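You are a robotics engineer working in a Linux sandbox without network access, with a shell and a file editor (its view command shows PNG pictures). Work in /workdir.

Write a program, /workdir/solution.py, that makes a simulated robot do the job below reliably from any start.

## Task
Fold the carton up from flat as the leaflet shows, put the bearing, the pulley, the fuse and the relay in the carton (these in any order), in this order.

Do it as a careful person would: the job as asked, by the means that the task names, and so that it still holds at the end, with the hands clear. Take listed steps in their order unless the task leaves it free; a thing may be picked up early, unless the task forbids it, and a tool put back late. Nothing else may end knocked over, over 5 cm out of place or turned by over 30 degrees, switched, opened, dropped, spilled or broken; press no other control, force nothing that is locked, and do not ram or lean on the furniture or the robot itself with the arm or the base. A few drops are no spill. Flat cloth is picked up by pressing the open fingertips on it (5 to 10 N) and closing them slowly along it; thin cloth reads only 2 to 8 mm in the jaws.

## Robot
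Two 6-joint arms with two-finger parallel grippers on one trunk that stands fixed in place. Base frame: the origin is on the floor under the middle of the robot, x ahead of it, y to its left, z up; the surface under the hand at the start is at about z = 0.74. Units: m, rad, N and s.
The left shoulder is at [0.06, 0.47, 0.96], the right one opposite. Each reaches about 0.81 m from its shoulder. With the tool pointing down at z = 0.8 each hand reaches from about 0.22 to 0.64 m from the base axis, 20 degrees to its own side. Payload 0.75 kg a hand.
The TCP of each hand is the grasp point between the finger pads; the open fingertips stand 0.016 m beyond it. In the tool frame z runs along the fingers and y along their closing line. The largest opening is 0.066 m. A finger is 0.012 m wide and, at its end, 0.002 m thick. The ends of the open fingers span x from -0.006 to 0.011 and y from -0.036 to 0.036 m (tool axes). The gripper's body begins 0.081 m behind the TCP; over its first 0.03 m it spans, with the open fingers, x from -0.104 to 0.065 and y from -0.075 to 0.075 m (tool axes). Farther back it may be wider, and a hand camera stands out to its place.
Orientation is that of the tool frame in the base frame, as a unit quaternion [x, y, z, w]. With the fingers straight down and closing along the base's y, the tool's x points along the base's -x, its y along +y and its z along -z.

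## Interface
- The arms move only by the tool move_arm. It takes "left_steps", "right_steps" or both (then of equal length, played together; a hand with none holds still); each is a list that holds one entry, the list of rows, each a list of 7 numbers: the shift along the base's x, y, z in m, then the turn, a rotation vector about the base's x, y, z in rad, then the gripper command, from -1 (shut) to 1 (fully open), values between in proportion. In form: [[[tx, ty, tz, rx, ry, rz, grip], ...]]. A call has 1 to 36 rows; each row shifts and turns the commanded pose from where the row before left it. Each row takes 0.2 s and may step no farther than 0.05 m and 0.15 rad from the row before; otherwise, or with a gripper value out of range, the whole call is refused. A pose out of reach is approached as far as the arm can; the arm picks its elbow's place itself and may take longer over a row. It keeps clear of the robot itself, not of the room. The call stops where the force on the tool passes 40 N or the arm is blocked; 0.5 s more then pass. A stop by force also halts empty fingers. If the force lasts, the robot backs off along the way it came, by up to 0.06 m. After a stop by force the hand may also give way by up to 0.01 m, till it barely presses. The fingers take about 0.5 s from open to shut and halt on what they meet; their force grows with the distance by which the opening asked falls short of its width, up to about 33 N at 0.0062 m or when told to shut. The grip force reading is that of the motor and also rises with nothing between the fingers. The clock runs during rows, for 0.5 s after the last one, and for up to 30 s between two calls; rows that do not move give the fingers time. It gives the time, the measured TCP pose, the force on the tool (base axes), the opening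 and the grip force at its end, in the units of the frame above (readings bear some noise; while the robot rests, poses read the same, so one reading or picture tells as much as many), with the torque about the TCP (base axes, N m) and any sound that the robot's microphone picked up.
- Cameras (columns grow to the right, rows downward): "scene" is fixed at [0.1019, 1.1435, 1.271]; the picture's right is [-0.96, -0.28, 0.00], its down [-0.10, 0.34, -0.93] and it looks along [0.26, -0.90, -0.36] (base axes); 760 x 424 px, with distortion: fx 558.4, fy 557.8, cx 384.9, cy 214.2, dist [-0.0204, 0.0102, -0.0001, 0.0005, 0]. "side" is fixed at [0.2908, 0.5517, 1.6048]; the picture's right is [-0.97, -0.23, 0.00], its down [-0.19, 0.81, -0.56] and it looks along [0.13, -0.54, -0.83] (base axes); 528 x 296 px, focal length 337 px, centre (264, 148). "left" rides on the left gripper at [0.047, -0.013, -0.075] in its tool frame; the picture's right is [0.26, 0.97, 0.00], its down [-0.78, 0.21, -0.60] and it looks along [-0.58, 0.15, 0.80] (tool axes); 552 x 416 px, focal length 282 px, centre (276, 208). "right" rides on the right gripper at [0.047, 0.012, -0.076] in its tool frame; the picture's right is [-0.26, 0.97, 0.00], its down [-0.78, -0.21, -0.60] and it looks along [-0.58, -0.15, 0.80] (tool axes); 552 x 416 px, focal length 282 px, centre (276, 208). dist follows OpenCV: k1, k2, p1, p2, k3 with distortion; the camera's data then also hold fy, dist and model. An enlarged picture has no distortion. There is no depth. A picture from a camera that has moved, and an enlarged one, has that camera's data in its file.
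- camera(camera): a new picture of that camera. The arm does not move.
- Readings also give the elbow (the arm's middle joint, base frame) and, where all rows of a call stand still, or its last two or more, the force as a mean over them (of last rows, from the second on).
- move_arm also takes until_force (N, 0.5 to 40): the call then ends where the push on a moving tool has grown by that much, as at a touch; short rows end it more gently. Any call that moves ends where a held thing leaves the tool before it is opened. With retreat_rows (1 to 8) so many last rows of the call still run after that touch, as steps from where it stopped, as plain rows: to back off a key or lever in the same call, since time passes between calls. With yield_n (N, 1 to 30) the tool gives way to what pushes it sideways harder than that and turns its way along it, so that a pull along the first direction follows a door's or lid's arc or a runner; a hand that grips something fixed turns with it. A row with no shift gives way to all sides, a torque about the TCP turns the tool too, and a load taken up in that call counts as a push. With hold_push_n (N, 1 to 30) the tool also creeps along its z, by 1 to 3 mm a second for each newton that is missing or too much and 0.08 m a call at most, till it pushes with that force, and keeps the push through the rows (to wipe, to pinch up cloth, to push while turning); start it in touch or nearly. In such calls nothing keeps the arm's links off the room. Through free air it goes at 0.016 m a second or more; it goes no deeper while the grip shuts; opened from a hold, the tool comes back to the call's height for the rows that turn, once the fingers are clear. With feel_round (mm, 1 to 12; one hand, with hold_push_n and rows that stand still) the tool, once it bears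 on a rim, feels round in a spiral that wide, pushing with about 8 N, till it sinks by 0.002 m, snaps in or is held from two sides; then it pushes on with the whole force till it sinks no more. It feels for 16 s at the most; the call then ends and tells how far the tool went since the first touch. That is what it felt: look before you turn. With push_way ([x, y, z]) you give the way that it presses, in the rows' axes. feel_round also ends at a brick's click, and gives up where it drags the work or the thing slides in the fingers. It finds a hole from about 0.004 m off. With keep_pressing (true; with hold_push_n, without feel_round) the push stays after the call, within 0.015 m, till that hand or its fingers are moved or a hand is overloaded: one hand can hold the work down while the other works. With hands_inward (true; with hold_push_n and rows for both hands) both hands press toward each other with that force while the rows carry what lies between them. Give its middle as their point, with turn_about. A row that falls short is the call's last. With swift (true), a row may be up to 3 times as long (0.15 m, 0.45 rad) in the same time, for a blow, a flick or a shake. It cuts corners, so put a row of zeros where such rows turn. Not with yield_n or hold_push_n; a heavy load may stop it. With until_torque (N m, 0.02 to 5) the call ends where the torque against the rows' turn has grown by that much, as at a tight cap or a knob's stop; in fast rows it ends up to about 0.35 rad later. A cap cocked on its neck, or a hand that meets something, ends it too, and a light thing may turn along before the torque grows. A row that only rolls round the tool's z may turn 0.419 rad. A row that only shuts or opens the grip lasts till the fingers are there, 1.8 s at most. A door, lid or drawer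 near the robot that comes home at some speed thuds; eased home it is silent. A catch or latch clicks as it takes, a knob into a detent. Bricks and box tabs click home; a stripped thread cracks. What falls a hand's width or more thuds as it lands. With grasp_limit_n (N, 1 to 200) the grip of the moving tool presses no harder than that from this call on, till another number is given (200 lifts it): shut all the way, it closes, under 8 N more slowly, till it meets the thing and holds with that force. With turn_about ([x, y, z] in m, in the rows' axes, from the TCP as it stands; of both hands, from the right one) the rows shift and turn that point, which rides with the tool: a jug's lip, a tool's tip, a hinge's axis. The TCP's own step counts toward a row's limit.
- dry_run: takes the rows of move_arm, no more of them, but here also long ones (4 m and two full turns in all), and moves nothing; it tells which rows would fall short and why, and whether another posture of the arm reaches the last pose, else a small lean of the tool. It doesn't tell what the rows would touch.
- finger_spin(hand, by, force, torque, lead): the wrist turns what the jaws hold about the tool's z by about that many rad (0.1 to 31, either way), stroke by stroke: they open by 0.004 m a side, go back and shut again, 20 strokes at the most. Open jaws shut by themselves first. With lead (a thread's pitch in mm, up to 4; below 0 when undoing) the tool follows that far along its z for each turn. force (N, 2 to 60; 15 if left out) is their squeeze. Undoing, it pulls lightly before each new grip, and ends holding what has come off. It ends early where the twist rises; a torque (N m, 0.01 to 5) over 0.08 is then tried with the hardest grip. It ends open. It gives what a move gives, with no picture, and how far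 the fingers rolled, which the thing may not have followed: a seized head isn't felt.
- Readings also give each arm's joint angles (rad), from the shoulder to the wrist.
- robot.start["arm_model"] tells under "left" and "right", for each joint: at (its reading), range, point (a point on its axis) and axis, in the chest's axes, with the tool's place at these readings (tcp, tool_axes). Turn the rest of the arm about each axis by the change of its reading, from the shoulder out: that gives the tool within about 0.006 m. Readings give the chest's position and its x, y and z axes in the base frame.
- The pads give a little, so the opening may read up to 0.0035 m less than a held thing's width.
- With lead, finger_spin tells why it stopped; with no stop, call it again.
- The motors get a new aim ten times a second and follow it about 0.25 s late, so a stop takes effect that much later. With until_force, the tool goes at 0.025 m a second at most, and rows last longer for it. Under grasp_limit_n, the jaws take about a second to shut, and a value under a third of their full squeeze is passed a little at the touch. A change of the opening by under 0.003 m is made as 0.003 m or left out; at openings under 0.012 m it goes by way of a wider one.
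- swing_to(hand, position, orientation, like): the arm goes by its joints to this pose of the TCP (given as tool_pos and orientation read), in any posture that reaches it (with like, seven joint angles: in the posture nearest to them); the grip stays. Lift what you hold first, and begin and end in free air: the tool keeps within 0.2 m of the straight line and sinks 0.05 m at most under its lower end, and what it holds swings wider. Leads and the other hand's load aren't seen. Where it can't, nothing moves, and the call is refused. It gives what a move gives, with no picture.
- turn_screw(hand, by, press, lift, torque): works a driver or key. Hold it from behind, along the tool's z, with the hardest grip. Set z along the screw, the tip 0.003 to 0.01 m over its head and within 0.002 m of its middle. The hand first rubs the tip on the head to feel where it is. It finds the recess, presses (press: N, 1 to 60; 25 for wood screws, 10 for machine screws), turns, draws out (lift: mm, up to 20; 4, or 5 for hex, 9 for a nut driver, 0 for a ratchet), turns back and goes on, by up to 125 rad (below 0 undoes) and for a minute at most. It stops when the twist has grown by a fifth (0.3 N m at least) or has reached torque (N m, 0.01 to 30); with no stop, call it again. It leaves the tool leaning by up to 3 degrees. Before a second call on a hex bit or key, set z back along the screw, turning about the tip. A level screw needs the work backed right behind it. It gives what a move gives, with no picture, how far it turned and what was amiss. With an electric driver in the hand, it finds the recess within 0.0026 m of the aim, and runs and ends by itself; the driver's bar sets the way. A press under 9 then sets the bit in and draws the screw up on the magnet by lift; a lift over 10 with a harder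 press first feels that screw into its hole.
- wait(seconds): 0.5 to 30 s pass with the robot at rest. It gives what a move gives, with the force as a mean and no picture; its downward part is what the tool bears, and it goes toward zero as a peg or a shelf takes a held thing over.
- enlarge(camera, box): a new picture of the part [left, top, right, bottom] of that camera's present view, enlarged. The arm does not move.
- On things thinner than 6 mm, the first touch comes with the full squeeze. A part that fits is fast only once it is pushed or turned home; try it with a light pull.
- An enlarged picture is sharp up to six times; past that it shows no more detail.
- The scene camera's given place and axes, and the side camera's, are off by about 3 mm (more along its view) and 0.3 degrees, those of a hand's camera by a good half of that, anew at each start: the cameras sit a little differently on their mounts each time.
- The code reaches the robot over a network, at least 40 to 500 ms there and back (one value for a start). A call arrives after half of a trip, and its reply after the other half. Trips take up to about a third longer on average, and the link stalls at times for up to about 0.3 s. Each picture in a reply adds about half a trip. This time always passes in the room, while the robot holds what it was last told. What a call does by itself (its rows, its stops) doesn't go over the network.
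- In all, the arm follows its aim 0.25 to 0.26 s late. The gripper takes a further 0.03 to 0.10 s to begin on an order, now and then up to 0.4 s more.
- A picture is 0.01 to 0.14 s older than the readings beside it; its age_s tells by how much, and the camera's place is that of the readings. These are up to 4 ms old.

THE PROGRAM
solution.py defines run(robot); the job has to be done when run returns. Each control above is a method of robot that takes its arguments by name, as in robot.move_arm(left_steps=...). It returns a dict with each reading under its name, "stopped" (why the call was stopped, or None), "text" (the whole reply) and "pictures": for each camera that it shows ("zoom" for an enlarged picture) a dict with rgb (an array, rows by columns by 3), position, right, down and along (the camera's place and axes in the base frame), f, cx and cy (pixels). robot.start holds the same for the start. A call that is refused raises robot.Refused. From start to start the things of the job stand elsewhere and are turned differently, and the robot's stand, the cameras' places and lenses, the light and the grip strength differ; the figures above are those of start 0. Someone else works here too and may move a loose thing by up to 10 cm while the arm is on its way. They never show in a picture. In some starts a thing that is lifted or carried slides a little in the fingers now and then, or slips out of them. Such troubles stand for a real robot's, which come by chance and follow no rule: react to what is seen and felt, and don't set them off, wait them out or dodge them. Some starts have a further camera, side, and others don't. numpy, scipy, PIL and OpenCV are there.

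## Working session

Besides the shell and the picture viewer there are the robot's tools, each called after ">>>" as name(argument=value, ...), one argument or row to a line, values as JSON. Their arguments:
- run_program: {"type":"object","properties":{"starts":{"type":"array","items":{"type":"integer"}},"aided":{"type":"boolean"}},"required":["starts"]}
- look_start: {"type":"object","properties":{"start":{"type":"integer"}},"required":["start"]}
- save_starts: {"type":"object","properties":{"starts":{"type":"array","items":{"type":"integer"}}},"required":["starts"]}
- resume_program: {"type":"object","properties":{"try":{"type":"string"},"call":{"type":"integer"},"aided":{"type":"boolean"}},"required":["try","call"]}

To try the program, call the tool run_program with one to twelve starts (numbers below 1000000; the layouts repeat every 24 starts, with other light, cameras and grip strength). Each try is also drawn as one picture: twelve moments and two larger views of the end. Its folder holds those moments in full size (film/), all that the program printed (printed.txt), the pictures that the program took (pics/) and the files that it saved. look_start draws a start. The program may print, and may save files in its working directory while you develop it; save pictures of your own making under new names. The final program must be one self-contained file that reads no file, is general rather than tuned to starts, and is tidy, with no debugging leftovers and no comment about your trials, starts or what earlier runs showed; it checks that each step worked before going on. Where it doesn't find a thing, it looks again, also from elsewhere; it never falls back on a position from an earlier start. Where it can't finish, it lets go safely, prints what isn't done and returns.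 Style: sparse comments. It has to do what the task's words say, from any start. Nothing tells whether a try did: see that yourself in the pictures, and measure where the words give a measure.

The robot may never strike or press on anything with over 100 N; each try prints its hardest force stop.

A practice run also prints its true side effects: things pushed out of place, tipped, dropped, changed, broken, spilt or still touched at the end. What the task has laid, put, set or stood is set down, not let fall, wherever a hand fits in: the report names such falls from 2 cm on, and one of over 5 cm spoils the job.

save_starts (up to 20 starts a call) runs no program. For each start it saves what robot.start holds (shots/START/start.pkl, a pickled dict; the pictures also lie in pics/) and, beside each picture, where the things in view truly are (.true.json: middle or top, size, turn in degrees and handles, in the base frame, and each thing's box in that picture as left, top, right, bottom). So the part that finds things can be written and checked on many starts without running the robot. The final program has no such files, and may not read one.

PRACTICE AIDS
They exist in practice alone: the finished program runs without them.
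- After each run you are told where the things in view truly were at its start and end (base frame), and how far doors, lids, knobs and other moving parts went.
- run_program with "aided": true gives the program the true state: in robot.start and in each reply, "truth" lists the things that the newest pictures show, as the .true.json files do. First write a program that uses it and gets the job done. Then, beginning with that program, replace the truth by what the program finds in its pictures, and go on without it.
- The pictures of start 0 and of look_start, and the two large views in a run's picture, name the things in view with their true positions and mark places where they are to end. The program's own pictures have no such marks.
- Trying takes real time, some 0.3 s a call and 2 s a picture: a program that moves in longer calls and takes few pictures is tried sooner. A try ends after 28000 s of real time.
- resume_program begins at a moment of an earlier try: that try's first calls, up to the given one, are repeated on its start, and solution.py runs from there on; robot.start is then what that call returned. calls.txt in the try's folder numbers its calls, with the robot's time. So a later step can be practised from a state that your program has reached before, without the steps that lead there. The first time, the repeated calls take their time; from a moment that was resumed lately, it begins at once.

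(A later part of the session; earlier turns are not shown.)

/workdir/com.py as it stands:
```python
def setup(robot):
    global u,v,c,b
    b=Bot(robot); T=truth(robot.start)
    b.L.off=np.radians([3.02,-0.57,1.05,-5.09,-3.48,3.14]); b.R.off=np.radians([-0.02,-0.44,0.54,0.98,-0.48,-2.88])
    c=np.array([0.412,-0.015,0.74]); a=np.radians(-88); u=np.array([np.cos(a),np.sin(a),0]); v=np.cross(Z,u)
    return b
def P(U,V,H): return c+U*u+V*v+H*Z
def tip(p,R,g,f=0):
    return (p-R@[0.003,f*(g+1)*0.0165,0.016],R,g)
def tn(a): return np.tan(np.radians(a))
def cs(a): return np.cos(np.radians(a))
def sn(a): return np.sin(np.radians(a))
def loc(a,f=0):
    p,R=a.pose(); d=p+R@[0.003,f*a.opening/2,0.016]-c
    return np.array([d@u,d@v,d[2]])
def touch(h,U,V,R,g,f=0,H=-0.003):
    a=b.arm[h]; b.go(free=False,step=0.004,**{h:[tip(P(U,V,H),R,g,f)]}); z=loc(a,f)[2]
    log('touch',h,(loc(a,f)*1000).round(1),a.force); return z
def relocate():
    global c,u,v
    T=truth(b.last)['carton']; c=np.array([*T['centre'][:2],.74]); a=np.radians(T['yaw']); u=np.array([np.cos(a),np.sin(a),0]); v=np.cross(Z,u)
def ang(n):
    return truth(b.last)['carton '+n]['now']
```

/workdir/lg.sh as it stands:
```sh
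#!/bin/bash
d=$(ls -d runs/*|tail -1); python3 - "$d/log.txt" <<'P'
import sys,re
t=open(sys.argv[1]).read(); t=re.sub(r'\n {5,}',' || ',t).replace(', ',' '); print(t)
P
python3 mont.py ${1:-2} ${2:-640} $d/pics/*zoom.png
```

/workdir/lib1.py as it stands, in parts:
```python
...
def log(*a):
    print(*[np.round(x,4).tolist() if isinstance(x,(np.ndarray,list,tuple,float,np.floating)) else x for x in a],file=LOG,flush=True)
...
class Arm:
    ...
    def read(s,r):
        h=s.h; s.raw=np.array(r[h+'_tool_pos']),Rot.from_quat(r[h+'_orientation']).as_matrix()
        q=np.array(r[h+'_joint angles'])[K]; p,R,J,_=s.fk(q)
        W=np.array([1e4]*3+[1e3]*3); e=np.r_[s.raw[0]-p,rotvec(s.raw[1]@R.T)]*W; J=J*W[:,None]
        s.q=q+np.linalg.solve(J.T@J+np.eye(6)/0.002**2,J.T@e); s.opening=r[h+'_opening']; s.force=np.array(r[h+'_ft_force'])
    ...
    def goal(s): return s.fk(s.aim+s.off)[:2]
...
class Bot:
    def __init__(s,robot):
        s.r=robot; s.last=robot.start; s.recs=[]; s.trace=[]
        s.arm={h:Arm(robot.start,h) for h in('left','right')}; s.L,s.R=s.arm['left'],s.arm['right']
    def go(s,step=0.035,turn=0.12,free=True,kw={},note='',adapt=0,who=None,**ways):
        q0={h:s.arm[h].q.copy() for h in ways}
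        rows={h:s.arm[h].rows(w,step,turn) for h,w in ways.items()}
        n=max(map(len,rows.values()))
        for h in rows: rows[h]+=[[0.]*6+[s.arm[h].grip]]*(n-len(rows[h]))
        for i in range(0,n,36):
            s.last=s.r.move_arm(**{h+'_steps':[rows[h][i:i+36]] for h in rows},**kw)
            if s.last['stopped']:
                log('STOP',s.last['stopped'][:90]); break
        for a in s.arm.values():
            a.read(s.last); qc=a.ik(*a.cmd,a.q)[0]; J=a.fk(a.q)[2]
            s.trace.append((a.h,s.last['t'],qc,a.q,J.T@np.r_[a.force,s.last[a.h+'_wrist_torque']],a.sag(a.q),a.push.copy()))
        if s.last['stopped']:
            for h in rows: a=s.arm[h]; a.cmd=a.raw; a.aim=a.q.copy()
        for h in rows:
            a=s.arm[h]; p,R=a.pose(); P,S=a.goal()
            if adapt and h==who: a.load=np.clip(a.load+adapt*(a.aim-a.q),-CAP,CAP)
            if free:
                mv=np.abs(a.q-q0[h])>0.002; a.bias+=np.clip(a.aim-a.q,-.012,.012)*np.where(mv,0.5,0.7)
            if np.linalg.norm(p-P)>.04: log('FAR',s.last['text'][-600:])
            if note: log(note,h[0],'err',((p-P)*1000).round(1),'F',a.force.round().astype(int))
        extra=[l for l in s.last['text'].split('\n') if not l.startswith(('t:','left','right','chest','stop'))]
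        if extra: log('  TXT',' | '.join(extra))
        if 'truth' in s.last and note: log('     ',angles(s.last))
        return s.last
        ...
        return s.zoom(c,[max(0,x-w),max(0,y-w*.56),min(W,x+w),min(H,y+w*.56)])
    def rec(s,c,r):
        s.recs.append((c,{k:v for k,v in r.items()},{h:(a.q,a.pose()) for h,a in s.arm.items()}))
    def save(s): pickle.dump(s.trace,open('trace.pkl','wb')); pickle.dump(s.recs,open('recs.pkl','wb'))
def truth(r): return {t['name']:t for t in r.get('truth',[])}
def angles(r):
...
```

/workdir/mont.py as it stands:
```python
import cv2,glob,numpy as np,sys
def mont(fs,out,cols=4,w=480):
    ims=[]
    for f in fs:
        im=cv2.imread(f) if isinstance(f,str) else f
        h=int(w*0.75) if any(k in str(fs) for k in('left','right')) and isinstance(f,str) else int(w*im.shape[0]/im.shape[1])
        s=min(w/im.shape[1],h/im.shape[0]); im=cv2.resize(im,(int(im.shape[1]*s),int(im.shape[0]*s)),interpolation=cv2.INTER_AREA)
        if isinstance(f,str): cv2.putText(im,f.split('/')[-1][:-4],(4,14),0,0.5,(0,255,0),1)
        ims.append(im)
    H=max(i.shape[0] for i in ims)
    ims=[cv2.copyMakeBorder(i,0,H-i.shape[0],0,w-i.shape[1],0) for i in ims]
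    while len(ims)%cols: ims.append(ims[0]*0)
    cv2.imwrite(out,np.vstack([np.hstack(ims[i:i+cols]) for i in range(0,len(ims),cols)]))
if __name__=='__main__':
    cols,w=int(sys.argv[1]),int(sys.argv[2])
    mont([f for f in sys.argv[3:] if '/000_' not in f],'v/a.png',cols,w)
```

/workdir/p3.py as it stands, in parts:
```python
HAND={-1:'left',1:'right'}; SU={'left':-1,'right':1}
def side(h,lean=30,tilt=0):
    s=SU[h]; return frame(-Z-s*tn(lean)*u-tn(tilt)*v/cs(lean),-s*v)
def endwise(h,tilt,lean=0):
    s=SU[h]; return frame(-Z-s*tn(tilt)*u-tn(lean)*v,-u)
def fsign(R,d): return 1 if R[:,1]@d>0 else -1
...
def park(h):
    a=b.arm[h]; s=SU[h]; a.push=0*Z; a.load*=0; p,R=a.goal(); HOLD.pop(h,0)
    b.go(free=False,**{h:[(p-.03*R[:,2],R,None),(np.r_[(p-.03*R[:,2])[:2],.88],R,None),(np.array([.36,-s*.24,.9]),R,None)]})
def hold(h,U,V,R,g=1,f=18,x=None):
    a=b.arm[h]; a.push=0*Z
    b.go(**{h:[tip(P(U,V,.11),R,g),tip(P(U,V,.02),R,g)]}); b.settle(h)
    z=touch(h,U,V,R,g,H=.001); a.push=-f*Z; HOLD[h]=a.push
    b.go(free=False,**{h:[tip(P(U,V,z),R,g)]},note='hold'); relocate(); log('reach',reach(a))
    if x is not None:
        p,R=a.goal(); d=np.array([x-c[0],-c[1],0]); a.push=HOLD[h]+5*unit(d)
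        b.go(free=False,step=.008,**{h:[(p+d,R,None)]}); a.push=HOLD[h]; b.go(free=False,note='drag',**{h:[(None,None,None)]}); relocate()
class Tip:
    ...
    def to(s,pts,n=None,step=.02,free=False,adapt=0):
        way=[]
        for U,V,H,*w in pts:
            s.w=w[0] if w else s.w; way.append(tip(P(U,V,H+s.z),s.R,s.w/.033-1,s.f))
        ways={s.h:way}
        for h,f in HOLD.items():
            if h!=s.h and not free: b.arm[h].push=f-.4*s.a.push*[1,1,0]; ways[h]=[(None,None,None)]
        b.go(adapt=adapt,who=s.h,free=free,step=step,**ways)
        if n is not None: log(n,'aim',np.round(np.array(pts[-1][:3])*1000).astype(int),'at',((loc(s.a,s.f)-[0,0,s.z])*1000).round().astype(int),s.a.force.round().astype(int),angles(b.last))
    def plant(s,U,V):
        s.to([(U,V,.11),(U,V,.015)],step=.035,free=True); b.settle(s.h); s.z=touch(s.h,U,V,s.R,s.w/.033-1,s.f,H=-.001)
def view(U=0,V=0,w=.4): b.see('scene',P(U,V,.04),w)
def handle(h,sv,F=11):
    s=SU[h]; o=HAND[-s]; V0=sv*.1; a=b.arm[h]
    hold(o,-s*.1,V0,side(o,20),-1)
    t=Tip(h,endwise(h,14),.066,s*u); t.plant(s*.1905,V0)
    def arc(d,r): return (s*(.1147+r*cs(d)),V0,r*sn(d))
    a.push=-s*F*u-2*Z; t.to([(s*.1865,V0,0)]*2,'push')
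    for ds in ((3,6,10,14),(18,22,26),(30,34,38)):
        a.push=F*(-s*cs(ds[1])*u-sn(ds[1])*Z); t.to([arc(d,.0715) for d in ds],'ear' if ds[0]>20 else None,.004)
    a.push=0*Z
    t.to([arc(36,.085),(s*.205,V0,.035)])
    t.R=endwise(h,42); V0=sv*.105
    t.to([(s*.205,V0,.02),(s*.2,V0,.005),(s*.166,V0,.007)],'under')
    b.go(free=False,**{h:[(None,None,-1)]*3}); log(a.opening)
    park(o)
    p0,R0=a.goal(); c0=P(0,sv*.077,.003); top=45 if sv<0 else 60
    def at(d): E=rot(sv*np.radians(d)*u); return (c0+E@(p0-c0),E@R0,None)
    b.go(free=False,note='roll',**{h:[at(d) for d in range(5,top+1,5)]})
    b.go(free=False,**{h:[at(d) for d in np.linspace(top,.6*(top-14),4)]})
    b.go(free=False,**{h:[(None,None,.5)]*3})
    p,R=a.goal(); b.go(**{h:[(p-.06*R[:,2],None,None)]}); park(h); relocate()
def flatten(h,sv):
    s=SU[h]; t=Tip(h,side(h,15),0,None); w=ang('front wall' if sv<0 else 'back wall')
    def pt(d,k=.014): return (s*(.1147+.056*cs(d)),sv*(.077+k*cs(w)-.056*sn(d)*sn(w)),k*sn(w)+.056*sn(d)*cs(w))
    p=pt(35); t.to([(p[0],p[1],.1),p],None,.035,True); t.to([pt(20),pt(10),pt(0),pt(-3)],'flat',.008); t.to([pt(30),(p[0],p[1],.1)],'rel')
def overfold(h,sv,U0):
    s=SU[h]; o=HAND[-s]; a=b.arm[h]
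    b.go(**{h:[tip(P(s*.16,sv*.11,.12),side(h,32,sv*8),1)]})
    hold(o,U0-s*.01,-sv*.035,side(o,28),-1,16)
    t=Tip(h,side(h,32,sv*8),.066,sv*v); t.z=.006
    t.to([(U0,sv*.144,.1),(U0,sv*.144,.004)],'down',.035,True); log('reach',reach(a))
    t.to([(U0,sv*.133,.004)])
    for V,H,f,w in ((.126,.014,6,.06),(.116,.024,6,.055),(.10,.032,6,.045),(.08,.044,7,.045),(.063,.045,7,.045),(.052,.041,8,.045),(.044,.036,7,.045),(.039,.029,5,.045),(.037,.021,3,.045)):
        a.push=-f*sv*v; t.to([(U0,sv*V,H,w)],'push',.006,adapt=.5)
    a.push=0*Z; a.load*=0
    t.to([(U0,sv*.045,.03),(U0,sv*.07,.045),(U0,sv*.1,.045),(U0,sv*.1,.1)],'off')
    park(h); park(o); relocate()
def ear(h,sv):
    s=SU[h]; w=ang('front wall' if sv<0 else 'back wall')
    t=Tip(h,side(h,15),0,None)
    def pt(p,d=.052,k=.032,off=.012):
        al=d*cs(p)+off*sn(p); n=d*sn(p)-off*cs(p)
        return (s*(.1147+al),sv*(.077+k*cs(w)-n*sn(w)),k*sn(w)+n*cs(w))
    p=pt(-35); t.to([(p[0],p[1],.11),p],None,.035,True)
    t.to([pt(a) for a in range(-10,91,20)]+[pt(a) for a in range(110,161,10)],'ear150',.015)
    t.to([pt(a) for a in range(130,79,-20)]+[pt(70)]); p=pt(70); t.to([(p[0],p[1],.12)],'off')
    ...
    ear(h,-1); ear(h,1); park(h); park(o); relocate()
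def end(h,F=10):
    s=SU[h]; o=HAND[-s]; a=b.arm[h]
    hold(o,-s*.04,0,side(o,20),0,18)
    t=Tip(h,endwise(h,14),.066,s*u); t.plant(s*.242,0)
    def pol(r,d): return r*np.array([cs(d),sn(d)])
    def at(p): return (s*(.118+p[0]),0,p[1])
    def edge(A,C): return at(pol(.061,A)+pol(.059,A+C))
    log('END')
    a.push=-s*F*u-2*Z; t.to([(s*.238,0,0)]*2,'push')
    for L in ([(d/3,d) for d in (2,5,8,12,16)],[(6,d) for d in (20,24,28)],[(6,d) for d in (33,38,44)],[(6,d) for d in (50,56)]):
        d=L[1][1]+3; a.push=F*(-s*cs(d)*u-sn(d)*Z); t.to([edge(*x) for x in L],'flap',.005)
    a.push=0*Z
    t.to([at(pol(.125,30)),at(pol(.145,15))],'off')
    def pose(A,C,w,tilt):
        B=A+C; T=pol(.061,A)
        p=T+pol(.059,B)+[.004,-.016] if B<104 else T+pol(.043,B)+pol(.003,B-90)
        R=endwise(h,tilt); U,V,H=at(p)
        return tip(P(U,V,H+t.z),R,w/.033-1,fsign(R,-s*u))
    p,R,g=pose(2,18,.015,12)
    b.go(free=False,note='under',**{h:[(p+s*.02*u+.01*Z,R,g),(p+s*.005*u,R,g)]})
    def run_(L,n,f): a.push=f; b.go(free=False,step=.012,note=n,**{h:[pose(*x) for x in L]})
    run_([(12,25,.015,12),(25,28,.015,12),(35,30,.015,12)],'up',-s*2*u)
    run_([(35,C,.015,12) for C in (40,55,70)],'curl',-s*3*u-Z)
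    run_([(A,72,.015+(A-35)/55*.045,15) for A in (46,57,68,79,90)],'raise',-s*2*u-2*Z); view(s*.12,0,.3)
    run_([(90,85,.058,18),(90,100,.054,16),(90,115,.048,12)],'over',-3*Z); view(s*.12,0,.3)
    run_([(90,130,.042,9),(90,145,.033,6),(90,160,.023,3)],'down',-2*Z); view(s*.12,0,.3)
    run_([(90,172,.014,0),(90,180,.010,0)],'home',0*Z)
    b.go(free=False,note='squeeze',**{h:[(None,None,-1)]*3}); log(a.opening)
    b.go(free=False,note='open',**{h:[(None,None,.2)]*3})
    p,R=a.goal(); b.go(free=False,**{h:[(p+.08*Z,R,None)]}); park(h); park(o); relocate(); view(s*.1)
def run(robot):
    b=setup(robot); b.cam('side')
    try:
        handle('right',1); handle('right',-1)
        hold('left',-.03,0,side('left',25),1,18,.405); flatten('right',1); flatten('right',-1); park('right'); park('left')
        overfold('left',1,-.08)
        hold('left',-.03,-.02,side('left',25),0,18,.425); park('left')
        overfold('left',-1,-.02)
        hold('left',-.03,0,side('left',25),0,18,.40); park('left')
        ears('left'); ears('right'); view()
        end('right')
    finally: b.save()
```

```bash
cd /workdir
python3 - <<'E'
s=open('p3.py').read()
a=s.index("    t.to([(U0,sv*.133,.004)])"); e=s.index("    a.push=0*Z; a.load*=0\n    t.to([(U0,sv*.045")
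s=s[:a]+'''    w0=ang('front wall' if sv<0 else 'back wall'); d0=max(.057*sn(w0)-.004,.008)
    def pt(w):
        if w<=80:
            d=np.interp(w,[w0,80],[d0,.011]); return (U0,sv*(.077+.057*cs(w)+.0015*sn(w)-d*.2),.057*sn(w)-d,np.interp(w,[w0,70],[.066,.045]))
        r=np.interp(w,[80,125,160],[.046,.046,.044]); return (U0,sv*(.077+r*cs(w)+.002*sn(w)),.0015+r*sn(w)-.002*cs(w),.045)
    t.to([pt(w0)])
    for w in (30,45,60,80,100,115,130,142,152,160):
        a.push=-sv*v*(7 if w<=80 else 8*sn(w))+Z*(4*cs(w) if w<135 else -10)
        t.to([pt(max(w0,w-7)),pt(w)],'push%d'%w,.006,adapt=.5*(w>50))
'''+s[e:]
s=s.replace("f-.4*s.a.push","f-.6*s.a.push")
s=s.replace("1,18,.405); flatten('right',1); flatten('right',-1); park('right'); park('left')","1,10,.40); park('left')").replace("0,18,.425","0,10,.425").replace("0,18,.40)","0,10,.40)")
s=s.replace("b.go(**{h:[(p-.06*R[:,2],None,None)]}); park(h); relocate()","b.go(**{h:[(p-.06*R[:,2]+.02*Z,None,None)]}); relocate(); flatten(h,sv); park(h); relocate()")
s=s.replace("p=pt(-35); t.to([(p[0],p[1],.11),p],None,.035,True)\n    t.to([pt(a) for a in range(-10,91,20)]+[pt(a) for a in range(110,161,10)]","e=int(ang(h+(' front ear' if sv<0 else ' back ear'))); p=pt(e-20); t.to([(p[0],p[1],.11),p],None,.035,True)\n    t.to([pt(a) for a in range(e-5,100,20)]+[pt(a) for a in range(110,171,10)]")
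s=s.replace("        end('right')\n","        log('CALL',b.n); end('right')\n")
open('p3.py','w').write(s)
s=open('lib1.py').read()
s=s.replace("s.trace=[]","s.trace=[]; s.n=0").replace("            s.last=s.r.move_arm(","            s.n+=1; s.last=s.r.move_arm(").replace("    def rec(s,c,r):\n","    def rec(s,c,r):\n        s.n+=1\n")
s=s.replace("            if np.linalg.norm(p-P)>.04: log('FAR',s.last['text'][-600:])\n","")
open('lib1.py','w').write(s)
E
cat lib1.py com.py p3.py > solution.py
```

```text
(no output)
```

>>> run_program(
  starts=[4],
  aided=true,
)

```text
start 4: the program crashed; ended at 208 s after 117 calls; force stops 0; side effects: carton45 is still touched; picture: runs/032_start4/film.png
truly, at the start (base frame, m): carton middle [0.412, -0.015, 0.741], turned -88.0 degrees; bearing middle [0.458, 0.274, 0.75], turned 107.0 degrees; carton inside top [0.416, -0.014, 0.743], turned -88.0 degrees; pulley middle [0.488, 0.381, 0.755], turned 166.0 degrees; fuse middle [0.283, -0.354, 0.754], turned 149.0 degrees; relay middle [0.627, -0.362, 0.756], turned 27.0 degrees; carton left front ear middle [0.302, 0.131, 0.741], turned to 0.0 degrees (shut 90.0, open 0.0); carton left outer wall middle [0.407, 0.133, 0.741], turned to 0.0 degrees (shut 90.0, open 0.0); carton left wall top middle [0.405, 0.165, 0.741], turned to 0.0 degrees (shut 90.0, open 0.0); carton left inner wall middle [0.404, 0.197, 0.741], turned to 0.0 degrees (shut 90.0, open 0.0); carton right front ear middle [0.314, -0.168, 0.741], turned to 0.0 degrees (shut 90.0, open 0.0); carton front wall middle [0.307, -0.019, 0.741], turned to 0.0 degrees (shut 90.0, open 0.0); carton right outer wall middle [0.418, -0.162, 0.741], turned to 0.0 degrees (shut 90.0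, open 0.0); carton right wall top middle [0.42, -0.194, 0.741], turned to 0.0 degrees (shut 90.0, open 0.0); carton right inner wall middle [0.421, -0.226, 0.741], turned to 0.0 degrees (shut 90.0, open 0.0); carton left back ear middle [0.511, 0.139, 0.741], turned to 0.0 degrees (shut 90.0, open 0.0)
truly, at the end (base frame, m): carton middle [0.4, 0.002, 0.741], turned -85.0 degrees; bearing middle [0.458, 0.274, 0.75], turned 107.0 degrees; carton inside top [0.404, 0.002, 0.743], turned -85.0 degrees; pulley middle [0.488, 0.381, 0.755], turned 166.0 degrees; fuse middle [0.283, -0.354, 0.754], turned 149.0 degrees; relay middle [0.627, -0.362, 0.756], turned 27.0 degrees; carton right outer wall middle [0.412, -0.145, 0.742], turned to 0.0 degrees (shut 90.0, open 0.0); carton back wall middle [0.483, 0.009, 0.77], turned to 77.1 degrees (shut 90.0, open 0.0); carton front wall middle [0.32, -0.005, 0.77], turned to 82.9 degrees (shut 90.0, open 0.0); carton left front ear middle [0.344, 0.116, 0.773], turned to 83.3 degrees (shut 90.0, open 0.0); carton right wall top middle [0.415, -0.178, 0.742], turned to 0.1 degrees (shut 90.0, open 0.0); carton right back ear middle [0.496, -0.14, 0.768], turned to -2.0 degrees (shut 90.0, open 0.0); carton right front ear middle [0.313, -0.149, 0.767], turned to -35.0 degrees (shut 90.0, open 0.0); carton left outer wall middle [0.388, 0.149, 0.741], turned to 0.0 degrees (shut 90.0, open 0.0); carton left wall top middle [0.385, 0.181, 0.742], turned to -0.0 degrees (shut 90.0, open 0.0); carton right inner wall middle [0.418, -0.209, 0.742], turned to 0.9 degrees (shut 90.0, open 0.0)
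truly, parts that move: carton left front ear turns from 90 (shut) to 0 (open) degrees: 0 at the start, -74 to 163.1 on the way, 83.3 at the end; carton left outer wall turns from 90 (shut) to 0 (open) degrees: 0 at the start, 0 to 0.7 on the way, 0 at the end; carton left wall top turns from 90 (shut) to 0 (open) degrees: 0 at the start, 0 to 0 on the way, -0 at the end; carton left inner wall turns from 90 (shut) to 0 (open) degrees: 0 at the start, 0 to 0 on the way, 0 at the end; carton right front ear turns from 90 (shut) to 0 (open) degrees: 0 at the start, -74 to 46.7 on the way, -35 at the end; carton front wall turns from 90 (shut) to 0 (open) degrees: 0 at the start, -0.2 to 160.3 on the way, 82.9 at the end; carton right outer wall turns from 90 (shut) to 0 (open) degrees: 0 at the start, -3.2 to 0.3 on the way, 0 at the end; carton right wall top turns from 90 (shut) to 0 (open) degrees: 0 at the start, 0 to 1.1 on the way, 0.1 at the end
Traceback (most recent call last):
  File "solution.py", line 268, in run
    ears('left'); ears('right'); view()
    ~~~~^^^^^^^^
  File "solution.py", line 228, in ears
    ear(h,-1); ear(h,1); park(h); park(o); relocate()
               ~~~^^^^^
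  File "solution.py", line 222, in ear
    e=int(ang(h+(' front ear' if sv<0 else ' back ear'))); p=pt(e-20); t.to([(p[0],p[1],.11),p],None,.035,True)
          ~~~^^^^^^^^^^^^^^^^^^^^^^^^^^^^^^^^^^^^^^^^^^^
  File "solution.py", line 139, in ang
    return truth(b.last)['carton '+n]['now']
           ~~~~~~~~~~~~~^^^^^^^^^^^^^
KeyError: 'carton left back ear'
```

```bash
cd /workdir; ./lg.sh 3 420 | grep -v -e ^touch -e ^reach -e ^hold -e ^rel -e ^flat -e ^drag -e ^flap -e '^push aim' -e ^under -e ^0.00| sed 's/ 74[12]\]/]/; s/ aim / /'
```

```text
ear [171 100 44] at [172 98 39] [1 -7 -3] rbe=33 c=[413 -13] -88 0
roll r err [-1.6 0.6 1.6] F [1 1 7] || bw=58 rbe=47 c=[415 -10] -88 0
ear [171 -100 44] at [171 -99 44] [2 -6 -2] rbe=8 rfe=38 c=[413 -12] -88 0
roll r err [3.3 -2.4 2.0] F [-7 -3 5] || fw=42 rbe=8 rfe=45 c=[409 -13 743] -85 1
down [-80 144 4] at [-80 143 5] [-10 6 4] bw=21 fw=13 rfe=9 c=[400 0] -85 0
push30 [-80 124 13] at [-80 121 11] [14 -4 -6] bw=33 fw=13 rfe=10 c=[399 -1] -85 0
push45 [-80 116 26] at [-80 112 22] [15 -5 -7] bw=47 fw=13 rfe=10 c=[399 -1] -85 0
push60 [-80 104 37] at [-81 101 30] [17 -7 -8] bw=61 fw=13 rbe=9 rfe=10 c=[400 -1] -85 0
push80 [-80 86 45] at [-82 84 37] [16 -4 -11] bw=81 fw=13 rbe=9 rfe=10 c=[400 -1] -85 0
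push100 [-80 71 47] at [-84 72 42] [17 -6 -8] bw=96 fw=13 rbe=9 rfe=10 c=[400 0] -85 0
push115 [-80 59 44] at [-84 64 42] [18 -5 -9] bw=106 fw=13 rbe=9 rfe=10 c=[400 0] -85 0
push130 [-80 49 38] at [-85 57 39] [17 -3 -6] bw=116 fw=13 rbe=9 rfe=10 row=-3 c=[400 0 743] -85 1
push142 [-80 43 31] at [-83 46 30] [6 4 12] bw=137 fw=13 lbe=-3 rfe=10 c=[400 0] -85 0
push152 [-80 39 24] at [-83 44 27] [5 4 15] bw=141 fw=13 lbe=-12 rbe=-13 rfe=10 c=[400 0] -85 0
push160 [-80 36 18] at [-81 44 24] [6 5 19] bw=144 fw=13 lbe=-21 rbe=-22 rfe=10 c=[400 0] -85 0
off [-80 100 100] at [-82 104 97] [1 0 -6] bw=78 fw=13 lbe=-7 rfe=10 c=[400 0] -85 0
down [-20 -144 4] at [-23 -143 4] [-4 6 5] bw=78 fw=13 lbe=-7 rfe=10 c=[418 1] -85 0
push30 [-20 -125 19] at [-15 -125 22] [-5 -3 -8] bw=78 fw=34 lbe=-7 rfe=10 c=[419 -2] -84 0
push45 [-20 -116 30] at [-16 -119 31] [-7 -2 -9] bw=77 fw=42 lbe=-7 rfe=10 c=[420 -1] -85 0
push60 [-20 -105 39] at [-16 -105 41] [-6 -1 -7] bw=77 fw=60 lbe=-7 rfe=10 c=[420 -1] -85 0
push80 [-20 -86 45] at [-17 -85 48] [-10 5 3] bw=77 fw=83 lbe=-7 rfe=10 c=[419 -1] -85 0
push100 [-20 -71 47] at [-18 -72 48] [-11 2 2] bw=77 fw=97 lbe=-7 rfe=10 c=[419 -1] -85 0
push115 [-20 -59 44] at [-18 -61 47] [-13 4 6] bw=77 fw=111 lbe=-7 rfe=10 c=[419 -1] -85 0
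push130 [-20 -49 38] at [-21 -47 37] [-9 3 6] bw=77 fw=131 lbe=-7 c=[419 -1] -86 0
push142 [-20 -43 31] at [-22 -43 30] [-9 6 17] bw=77 fw=141 lbe=-7 lfe=-10 rfe=-10 c=[419 -1] -86 0
push152 [-20 -39 24] at [-22 -39 25] [-13 12 21] bw=77 fw=148 lbe=-7 lfe=-30 rfe=-30 c=[419 -1] -86 0
push160 [-20 -36 18] at [-22 -35 17] [-8 8 19] bw=77 fw=160 lbe=-7 lfe=-74 rfe=-74 c=[419 -1] -85 0
off [-20 -100 100] at [-19 -100 99] [0 -1 -6] bw=77 fw=84 lbe=-7 lfe=-35 rfe=-35 c=[419 -1] -85 0
ear150 [-66 -60 34] at [-65 -59 35] [3 -2 4] bw=77 fw=83 lfe=163 rfe=-35 c=[400 1] -85 0
off [-144 -36 120] at [-145 -35 120] [0 0 -6] bw=77 fw=83 lfe=83 rfe=-35 c=[400 2] -85 0
[ WARN:0@0.010] global loadsave.cpp:275 findDecoder imread_('runs/032_start4/pics/*zoom.png'): can't open/read file: check file path/integrity
Traceback (most recent call last):
  File "/workdir/mont.py", line 16, in <module>
    mont([f for f in sys.argv[3:] if '/000_' not in f],'v/a.png',cols,w)
    ~~~~^^^^^^^^^^^^^^^^^^^^^^^^^^^^^^^^^^^^^^^^^^^^^^^^^^^^^^^^^^^^^^^^
  File "/workdir/mont.py", line 6, in mont
    h=int(w*0.75) if any(k in str(fs) for k in('left','right')) and isinstance(f,str) else int(w*im.shape[0]/im.shape[1])
                                                                                                 ^^^^^^^^
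AttributeError: 'NoneType' object has no attribute 'shape'
```

```bash
cd /workdir; python3 - <<'E'
s=open('lib1.py').read()
s=s.replace("def truth(r): return {t['name']:t for t in r.get('truth',[])}","KNOWN={}\ndef truth(r):\n    KNOWN.update({t['name']:t for t in r.get('truth',[])}); return KNOWN")
open('lib1.py','w').write(s)
E
sed -i 's/^python3 mont.py.*/ls $d\/pics\/*zoom.png >\/dev\/null 2>\&1 \&\& python3 mont.py ${1:-2} ${2:-640} $d\/pics\/*zoom.png/' lg.sh
cat lib1.py com.py p3.py > solution.py
```

```text
(no output)
```

>>> run_program(
  starts=[4],
  aided=true,
)

```text
start 4: the program ran to its end; ended at 306 s after 174 calls; force stops 1, the hardest at 44 N; side effects: none; picture: runs/033_start4/film.png
truly, at the start (base frame, m): carton middle [0.412, -0.015, 0.741], turned -88.0 degrees; bearing middle [0.458, 0.274, 0.75], turned 107.0 degrees; carton inside top [0.416, -0.014, 0.743], turned -88.0 degrees; pulley middle [0.488, 0.381, 0.755], turned 166.0 degrees; fuse middle [0.283, -0.354, 0.754], turned 149.0 degrees; relay middle [0.627, -0.362, 0.756], turned 27.0 degrees; carton left front ear middle [0.302, 0.131, 0.741], turned to 0.0 degrees (shut 90.0, open 0.0); carton left outer wall middle [0.407, 0.133, 0.741], turned to 0.0 degrees (shut 90.0, open 0.0); carton left wall top middle [0.405, 0.165, 0.741], turned to 0.0 degrees (shut 90.0, open 0.0); carton left inner wall middle [0.404, 0.197, 0.741], turned to 0.0 degrees (shut 90.0, open 0.0); carton right front ear middle [0.314, -0.168, 0.741], turned to 0.0 degrees (shut 90.0, open 0.0); carton front wall middle [0.307, -0.019, 0.741], turned to 0.0 degrees (shut 90.0, open 0.0); carton right outer wall middle [0.418, -0.162, 0.741], turned to 0.0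 degrees (shut 90.0, open 0.0); carton right wall top middle [0.42, -0.194, 0.741], turned to 0.0 degrees (shut 90.0, open 0.0); carton right inner wall middle [0.421, -0.226, 0.741], turned to 0.0 degrees (shut 90.0, open 0.0); carton left back ear middle [0.511, 0.139, 0.741], turned to 0.0 degrees (shut 90.0, open 0.0)
truly, at the end (base frame, m): carton middle [0.399, 0.003, 0.741], turned -85.0 degrees; bearing middle [0.458, 0.274, 0.75], turned 107.0 degrees; carton inside top [0.403, 0.003, 0.743], turned -85.0 degrees; pulley middle [0.488, 0.381, 0.755], turned 166.0 degrees; fuse middle [0.283, -0.354, 0.754], turned 149.0 degrees; relay middle [0.627, -0.362, 0.756], turned 27.0 degrees; carton right inner wall middle [0.411, -0.131, 0.828], turned to 3.3 degrees (shut 90.0, open 0.0); carton right wall top middle [0.411, -0.139, 0.798], turned to 37.1 degrees (shut 90.0, open 0.0); carton right front ear middle [0.352, -0.117, 0.781], turned to 89.5 degrees (shut 90.0, open 0.0); carton right outer wall middle [0.41, -0.128, 0.768], turned to 65.0 degrees (shut 90.0, open 0.0); carton left front ear middle [0.331, 0.117, 0.781], turned to 81.8 degrees (shut 90.0, open 0.0); carton left inner wall middle [0.38, 0.213, 0.742], turned to 0.0 degrees (shut 90.0, open 0.0); carton left back ear middle [0.447, 0.127, 0.782], turned to 81.9 degrees (shut 90.0, open 0.0); carton left wall top middle [0.382, 0.182, 0.742], turned to -0.0 degrees (shut 90.0, open 0.0); carton left outer wall middle [0.385, 0.149, 0.742], turned to 0.4 degrees (shut 90.0, open 0.0); carton right back ear middle [0.468, -0.107, 0.782], turned to 89.0 degrees (shut 90.0, open 0.0)
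truly, parts that move: carton left front ear turns from 90 (shut) to 0 (open) degrees: 0 at the start, -73.1 to 160.5 on the way, 81.8 at the end; carton left outer wall turns from 90 (shut) to 0 (open) degrees: 0 at the start, 0 to 0.8 on the way, 0.4 at the end; carton left wall top turns from 90 (shut) to 0 (open) degrees: 0 at the start, 0 to 0 on the way, -0 at the end; carton left inner wall turns from 90 (shut) to 0 (open) degrees: 0 at the start, 0 to 0 on the way, 0 at the end; carton right front ear turns from 90 (shut) to 0 (open) degrees: 0 at the start, -73.1 to 160.2 on the way, 89.5 at the end; carton front wall turns from 90 (shut) to 0 (open) degrees: 0 at the start, -0.1 to 160.1 on the way, 65.2 at the end; carton right outer wall turns from 90 (shut) to 0 (open) degrees: 0 at the start, -2.7 to 120.3 on the way, 65 at the end; carton right wall top turns from 90 (shut) to 0 (open) degrees: 0 at the start, 0 to 68.7 on the way, 37.1 at the end
```

```bash
cd /workdir; ./lg.sh 3 420 | sed -n '/^CALL/,$p' | grep -v -e ^touch -e ^reach -e ^hold | sed 's/ 74[12]\]/]/; s/ aim / /'
```

```text
CALL 145
END
push [238 0 0] at [238 -1 0] [-7 -13 8] bw=71 fw=78 lbe=82 lfe=82 rbe=83 rfe=82 c=[398 2] -85 0
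flap [234 0 27] at [233 -1 26] [0 -9 -6] bw=71 fw=78 lbe=82 lfe=82 rbe=83 rfe=82 riw=9 row=4 rwt=9 c=[398 2] -85 0
flap [228 0 39] at [229 -1 36] [1 -7 -4] bw=71 fw=78 lbe=82 lfe=82 rbe=83 rfe=82 riw=12 row=6 rwt=13 c=[398 2] -85 0
flap [217 0 52] at [219 -1 47] [1 -6 -4] bw=71 fw=78 lbe=82 lfe=82 rbe=83 rfe=82 riw=15 row=5 rwt=27 c=[398 2] -85 0
flap [206 0 58] at [208 -3 54] [0 -4 -3] bw=71 fw=78 lbe=82 lfe=82 rbe=83 rfe=82 riw=14 row=8 rwt=36 c=[398 2] -85 0
off [258 0 38] at [257 -1 38] [2 0 3] bw=71 fw=78 lbe=82 lfe=82 rbe=83 rfe=82 rwt=14 c=[398 2] -85 0
under r err [-2.2 2.1 -0.9] F [-6 -4 4] || bw=71 fw=78 lbe=82 lfe=82 rbe=83 rfe=82 rwt=14 c=[398 2] -85 0
up r err [-2.6 0.7 -1.3] F [0 -2 -7] || bw=71 fw=78 lbe=82 lfe=82 rbe=83 rfe=82 riw=13 row=22 rwt=37 c=[398 2] -85 0
curl r err [-2.5 1.3 -1.6] F [-8 -9 2] || bw=71 fw=78 lbe=82 lfe=82 rbe=83 rfe=82 riw=14 row=25 rwt=69 c=[398 2] -85 0
raise r err [-2.0 3.4 -0.4] F [-6 -7 4] || bw=72 fw=78 lbe=82 lfe=82 rbe=104 rfe=93 riw=11 row=82 rwt=68 c=[398 2] -85 0
over r err [-2.1 11.9 22.3] F [-14 -12 28] || bw=76 fw=78 lbe=82 lfe=82 rbe=118 rfe=131 riw=13 row=96 rwt=60 c=[398 2] -85 0
down r err [-3.2 25.4 34.1] F [-12 -8 33] || bw=60 fw=60 lbe=82 lfe=82 rbe=154 rfe=154 riw=8 row=111 rwt=59 c=[398 2] -85 0
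home r err [-2.6 30.7 34.9] F [4 12 24] || bw=53 fw=53 lbe=82 lfe=82 rbe=154 rfe=154 riw=5 row=115 rwt=64 c=[398 2] -85 0
squeeze r err [-1.9 29.4 34.6] F [0 6 30] || bw=52 fw=52 lbe=82 lfe=82 rbe=156 rfe=156 riw=3 row=118 rwt=54 c=[398 2] -85 0
0.0
STOP stopped in row 1 (right hand): the force on the tool passed its limit at 44 N (the reading
open r err [0.0 0.0 0.0] F [1 1 5] || bw=48 fw=48 lbe=82 lfe=82 rbe=154 rfe=154 riw=3 row=120 rwt=50 c=[398 2] -85 0
```

View /workdir/v/a.png

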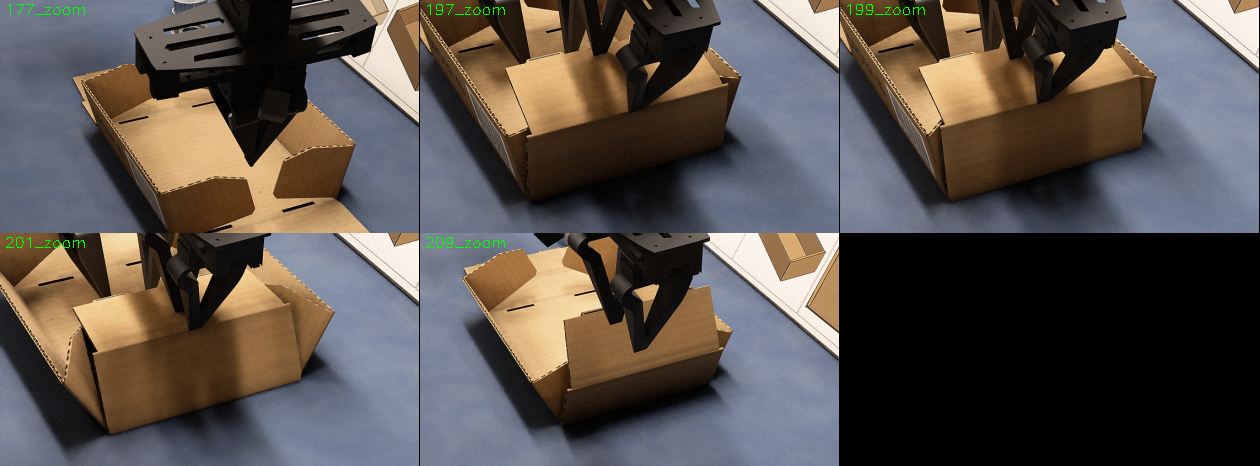

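```bash
cd /workdir
python3 - <<'E'
s=open('p3.py').read()
s=s.replace("[.046,.046,.044]","[.046,.046,.048]").replace("(30,45,60,80,100,115,130,142,152,160)","(30,45,60,80,100,115,130,142,152,160,166)").replace("else -10)","else -10 if w<150 else -16)")
a=s.index("def end("); e=s.index("def run(")
s=s[:a]+'''def right_up(h,sv,top=95):
    s=SU[h]; t=Tip(h,side(h,20),0,None); U=s*.085
    t.to([(U,sv*.104,.11),(U,sv*.104,.042)],None,.035,True)
    t.a.push=-3*sv*v; t.to([(U,sv*.076,.042)],'re',.008); t.a.push=0*Z
    t.to([(U,sv*.1,.042),(U,sv*.1,.11)],'re off',.01)
def pol(r,d): return r*np.array([cs(d),sn(d)])
def curl(h,F=10):
    s=SU[h]; o=HAND[-s]; a=b.arm[h]
    t=Tip(h,endwise(h,14),.066,s*u); t.plant(s*.242,0)
    def at(p): return (s*(.118+p[0]),0,p[1])
    def edge(A,C): return at(pol(.061,A)+pol(.059,A+C))
    a.push=-s*F*u-2*Z; t.to([(s*.238,0,0)]*2,'push')
    for L in ([(d/3,d) for d in (2,5,8,12,16)],[(6,d) for d in (20,24,28)],[(6,d) for d in (33,38,44)],[(6,d) for d in (50,56)]):
        d=L[1][1]+3; a.push=F*(-s*cs(d)*u-sn(d)*Z); t.to([edge(*x) for x in L],'flap',.005)
    a.push=0*Z
    t.to([at(pol(.125,30)),at(pol(.145,15))],'off')
def end(h):
    s=SU[h]; o=HAND[-s]; a=b.arm[h]; z=.002
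    def at(p): return (s*(.118+p[0]),0,p[1])
    def pose(A,C,w,tilt):
        B=A+C; T=pol(.061,A)
        p=T+pol(.059,B)+[.004,-.016] if B<104 else T+pol(.043,B)+pol(.003,B-90)
        R=endwise(h,tilt); U,V,H=at(p)
        return tip(P(U,V,H+z),R,w/.033-1,fsign(R,-s*u))
    p,R,g=pose(2,18,.015,12)
    b.go(free=False,note='under',**{h:[(p+s*.02*u+.01*Z,R,g),(p+s*.005*u,R,g)]})
    def run_(L,n,f): a.push=f; b.go(free=False,step=.012,note=n,**{h:[pose(*x) for x in L]})
    run_([(12,25,.015,12),(25,28,.015,12),(35,30,.015,12)],'up',-s*2*u)
    run_([(A,30,.015+(A-35)/55*.02,15) for A in (46,57,68,79,90)],'raise',-s*2*u); view(s*.12,0,.25)
    run_([(90,45,.045,18),(90,60,.052,18)],'curl',-s*2*u-Z)
    run_([(90,75,.058,18),(90,85,.058,18)],'flat',-s*u-2*Z); view(s*.12,0,.25)
    run_([(90,100,.054,16),(90,115,.048,12)],'over',-3*Z); view(s*.12,0,.25)
    run_([(90,130,.042,9),(90,145,.033,6),(90,160,.023,3)],'down',-2*Z); view(s*.12,0,.25)
    run_([(90,172,.014,0),(90,180,.010,0)],'home',0*Z)
    b.go(free=False,note='squeeze',**{h:[(None,None,-1)]*3}); log(a.opening)
    b.go(free=False,note='open',**{h:[(None,None,.2)]*3})
    p,R=a.goal(); b.go(free=False,**{h:[(p+.08*Z,R,None)]}); park(h); park(o); relocate(); view(s*.1)
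'''+s[e:]
s=s.replace("        log('CALL',b.n); end('right')\n","""        log('CALL',b.n); hold('left',-.04,0,side('left',20),0,18)
        curl('right'); park('right'); right_up('right',1); right_up('right',-1); b.go(right=[tip(P(.27,0,.11),endwise('right',12),0)]); end('right')
""")
open('p3.py','w').write(s)
E
cat lib1.py com.py p3.py > solution.py
```

```text
(no output)
```

>>> run_program(
  starts=[4],
  aided=true,
)

```text
start 4: the program ran to its end; ended at 331 s after 186 calls; force stops 2, the hardest at 40 N; side effects: none; picture: runs/034_start4/film.png
truly, at the start (base frame, m): carton middle [0.412, -0.015, 0.741], turned -88.0 degrees; bearing middle [0.458, 0.274, 0.75], turned 107.0 degrees; carton inside top [0.416, -0.014, 0.743], turned -88.0 degrees; pulley middle [0.488, 0.381, 0.755], turned 166.0 degrees; fuse middle [0.283, -0.354, 0.754], turned 149.0 degrees; relay middle [0.627, -0.362, 0.756], turned 27.0 degrees; carton left front ear middle [0.302, 0.131, 0.741], turned to 0.0 degrees (shut 90.0, open 0.0); carton left outer wall middle [0.407, 0.133, 0.741], turned to 0.0 degrees (shut 90.0, open 0.0); carton left wall top middle [0.405, 0.165, 0.741], turned to 0.0 degrees (shut 90.0, open 0.0); carton left inner wall middle [0.404, 0.197, 0.741], turned to 0.0 degrees (shut 90.0, open 0.0); carton right front ear middle [0.314, -0.168, 0.741], turned to 0.0 degrees (shut 90.0, open 0.0); carton front wall middle [0.307, -0.019, 0.741], turned to 0.0 degrees (shut 90.0, open 0.0); carton right outer wall middle [0.418, -0.162, 0.741], turned to 0.0 degrees (shut 90.0, open 0.0); carton right wall top middle [0.42, -0.194, 0.741], turned to 0.0 degrees (shut 90.0, open 0.0); carton right inner wall middle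 [0.421, -0.226, 0.741], turned to 0.0 degrees (shut 90.0, open 0.0); carton left back ear middle [0.511, 0.139, 0.741], turned to 0.0 degrees (shut 90.0, open 0.0)
truly, at the end (base frame, m): carton middle [0.421, 0.002, 0.741], turned -96.0 degrees; bearing middle [0.458, 0.274, 0.75], turned 107.0 degrees; carton inside top [0.425, 0.001, 0.743], turned -96.0 degrees; pulley middle [0.488, 0.381, 0.755], turned 166.0 degrees; fuse middle [0.283, -0.354, 0.754], turned 149.0 degrees; relay middle [0.627, -0.362, 0.756], turned 27.0 degrees; carton right wall top middle [0.409, -0.113, 0.801], turned to 66.3 degrees (shut 90.0, open 0.0); carton left front ear middle [0.365, 0.13, 0.785], turned to 79.3 degrees (shut 90.0, open 0.0); carton right outer wall middle [0.409, -0.116, 0.771], turned to 90.0 degrees (shut 90.0, open 0.0); carton right inner wall middle [0.409, -0.109, 0.774], turned to 112.2 degrees (shut 90.0, open 0.0); carton right front ear middle [0.337, -0.085, 0.781], turned to 124.8 degrees (shut 90.0, open 0.0); carton right back ear middle [0.453, -0.118, 0.773], turned to 89.7 degrees (shut 90.0, open 0.0); carton left inner wall middle [0.444, 0.212, 0.742], turned to -0.0 degrees (shut 90.0, open 0.0); carton left wall top middle [0.441, 0.18, 0.742], turned to 0.0 degrees (shut 90.0, open 0.0); carton left outer wall middle [0.437, 0.148, 0.742], turned to 0.0 degrees (shut 90.0, open 0.0); carton left back ear middle [0.48, 0.117, 0.773], turned to 79.1 degrees (shut 90.0, open 0.0)
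truly, parts that move: carton left front ear turns from 90 (shut) to 0 (open) degrees: 0 at the start, 0 to 157.6 on the way, 79.3 at the end; carton left outer wall turns from 90 (shut) to 0 (open) degrees: 0 at the start, 0 to 0.6 on the way, 0 at the end; carton left wall top turns from 90 (shut) to 0 (open) degrees: 0 at the start, -0.1 to 0 on the way, 0 at the end; carton left inner wall turns from 90 (shut) to 0 (open) degrees: 0 at the start, 0 to 0 on the way, -0 at the end; carton right front ear turns from 90 (shut) to 0 (open) degrees: 0 at the start, -0.5 to 158.5 on the way, 124.8 at the end; carton front wall turns from 90 (shut) to 0 (open) degrees: 0 at the start, -0.1 to 99.9 on the way, 47.9 at the end; carton right outer wall turns from 90 (shut) to 0 (open) degrees: 0 at the start, -2.7 to 92.8 on the way, 90 at the end; carton right wall top turns from 90 (shut) to 0 (open) degrees: 0 at the start, -0.2 to 70.7 on the way, 66.3 at the end
```

```bash
cd /workdir; ./lg.sh 3 420 > v/l.txt; (grep -e ^push16 -e STOP v/l.txt;  sed -n '/^CALL/,$p' v/l.txt) | grep -v -e ^touch -e ^reach -e ^hold -e ^flap | sed 's/ 74[12]\]/]/; s/ aim / /'
```

```text
push160 [-80 33 20] at [-83 40 23] [4 7 23] bw=148 fw=14 lbe=-28 rbe=-29 rfe=10 c=[398 0] -85 0
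push166 [-80 31 15] at [-84 38 20] [1 8 26] bw=154 fw=14 lbe=-50 rbe=-50 rfe=10 c=[398 0] -85 0
STOP stopped in row 3 (right hand): the force on the tool passed its limit at 40 N (the reading
push160 [-20 -33 20] at [-33 -32 4] [-11 6 6] bw=82 fw=75 lbe=-27 rbe=-29 rfe=10 c=[462 3] -96 0
push166 [-20 -31 15] at [-35 -18 2] [-7 6 4] bw=82 fw=66 lbe=-19 rbe=-28 rfe=10 c=[482 2] -98 0
STOP stopped in row 3 (right hand): the force on the tool passed its limit at 40 N (the reading
CALL 145
push [238 0 0] at [239 -1 0] [-11 -14 8] bw=77 fw=49 lbe=80 lfe=80 rbe=82 rfe=80 c=[419 -1] -96 0
off [258 0 38] at [260 0 38] [1 1 4] bw=77 fw=49 lbe=80 lfe=80 rbe=82 rfe=80 rwt=16 c=[419 -1] -96 0
re [85 76 42] at [86 83 40] [16 8 -4] bw=92 fw=49 lbe=80 lfe=80 rbe=82 rfe=80 rwt=16 c=[418 -3] -97 0
re off [85 100 110] at [83 103 104] [2 1 -6] bw=84 fw=49 lbe=80 lfe=80 rbe=82 rfe=80 rwt=16 c=[418 -3] -97 0
re [85 -76 42] at [87 -67 42] [-4 -6 2] bw=84 fw=49 lbe=80 lfe=80 rbe=82 rfe=80 rwt=16 c=[418 -3] -97 0
re off [85 -100 110] at [81 -100 109] [0 0 -6] bw=84 fw=49 lbe=80 lfe=80 rbe=82 rfe=80 rwt=16 c=[418 -3] -97 0
under r err [-1.1 0.2 0.4] F [-5 -3 3] || bw=84 fw=49 lbe=80 lfe=80 rbe=82 rfe=80 rwt=16 c=[418 -3] -97 0
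up r err [0.4 1.0 0.1] F [-1 -3 -6] || bw=84 fw=49 lbe=80 lfe=80 rbe=82 rfe=80 riw=12 row=21 rwt=42 c=[418 -3] -97 0
raise r err [2.1 2.3 1.0] F [-7 -7 0] || bw=82 fw=49 lbe=80 lfe=80 rbe=88 rfe=95 riw=8 row=82 rwt=38 c=[418 -3] -97 0
curl r err [3.5 4.7 4.7] F [-4 -3 6] || bw=82 fw=50 lbe=80 lfe=80 rbe=91 rfe=109 riw=11 row=90 rwt=44 c=[418 -3] -97 0
flat r err [3.6 5.8 4.8] F [-4 -3 6] || bw=82 fw=53 lbe=80 lfe=80 rbe=92 rfe=125 riw=13 row=89 rwt=63 c=[418 -3] -97 0
over r err [4.2 5.3 11.7] F [-8 -9 18] || bw=82 fw=61 lbe=80 lfe=80 rbe=112 rfe=148 riw=20 row=93 rwt=70 c=[418 -3] -97 0
STOP stopped in row 3 (right hand): the force on the tool passed its limit at 40 N (the reading
down r err [0.0 0.0 0.0] F [5 4 2] || bw=84 fw=51 lbe=79 lfe=80 rbe=90 rfe=148 riw=76 row=84 rwt=43 c=[421 -1] -96 0
home r err [3.7 7.5 9.1] F [9 8 3] || bw=84 fw=48 lbe=79 lfe=79 rbe=90 rfe=137 riw=104 row=90 rwt=71 c=[421 1] -96 0
squeeze r err [3.8 6.8 9.2] F [-1 -1 11] || bw=84 fw=48 lbe=79 lfe=79 rbe=90 rfe=120 riw=113 row=90 rwt=67 c=[421 2] -96 0
0.0084
open r err [-0.1 3.4 -0.5] F [-1 -2 1] || bw=84 fw=48 lbe=79 lfe=79 rbe=90 rfe=122 riw=112 row=90 rwt=67 c=[421 2] -96 0
```

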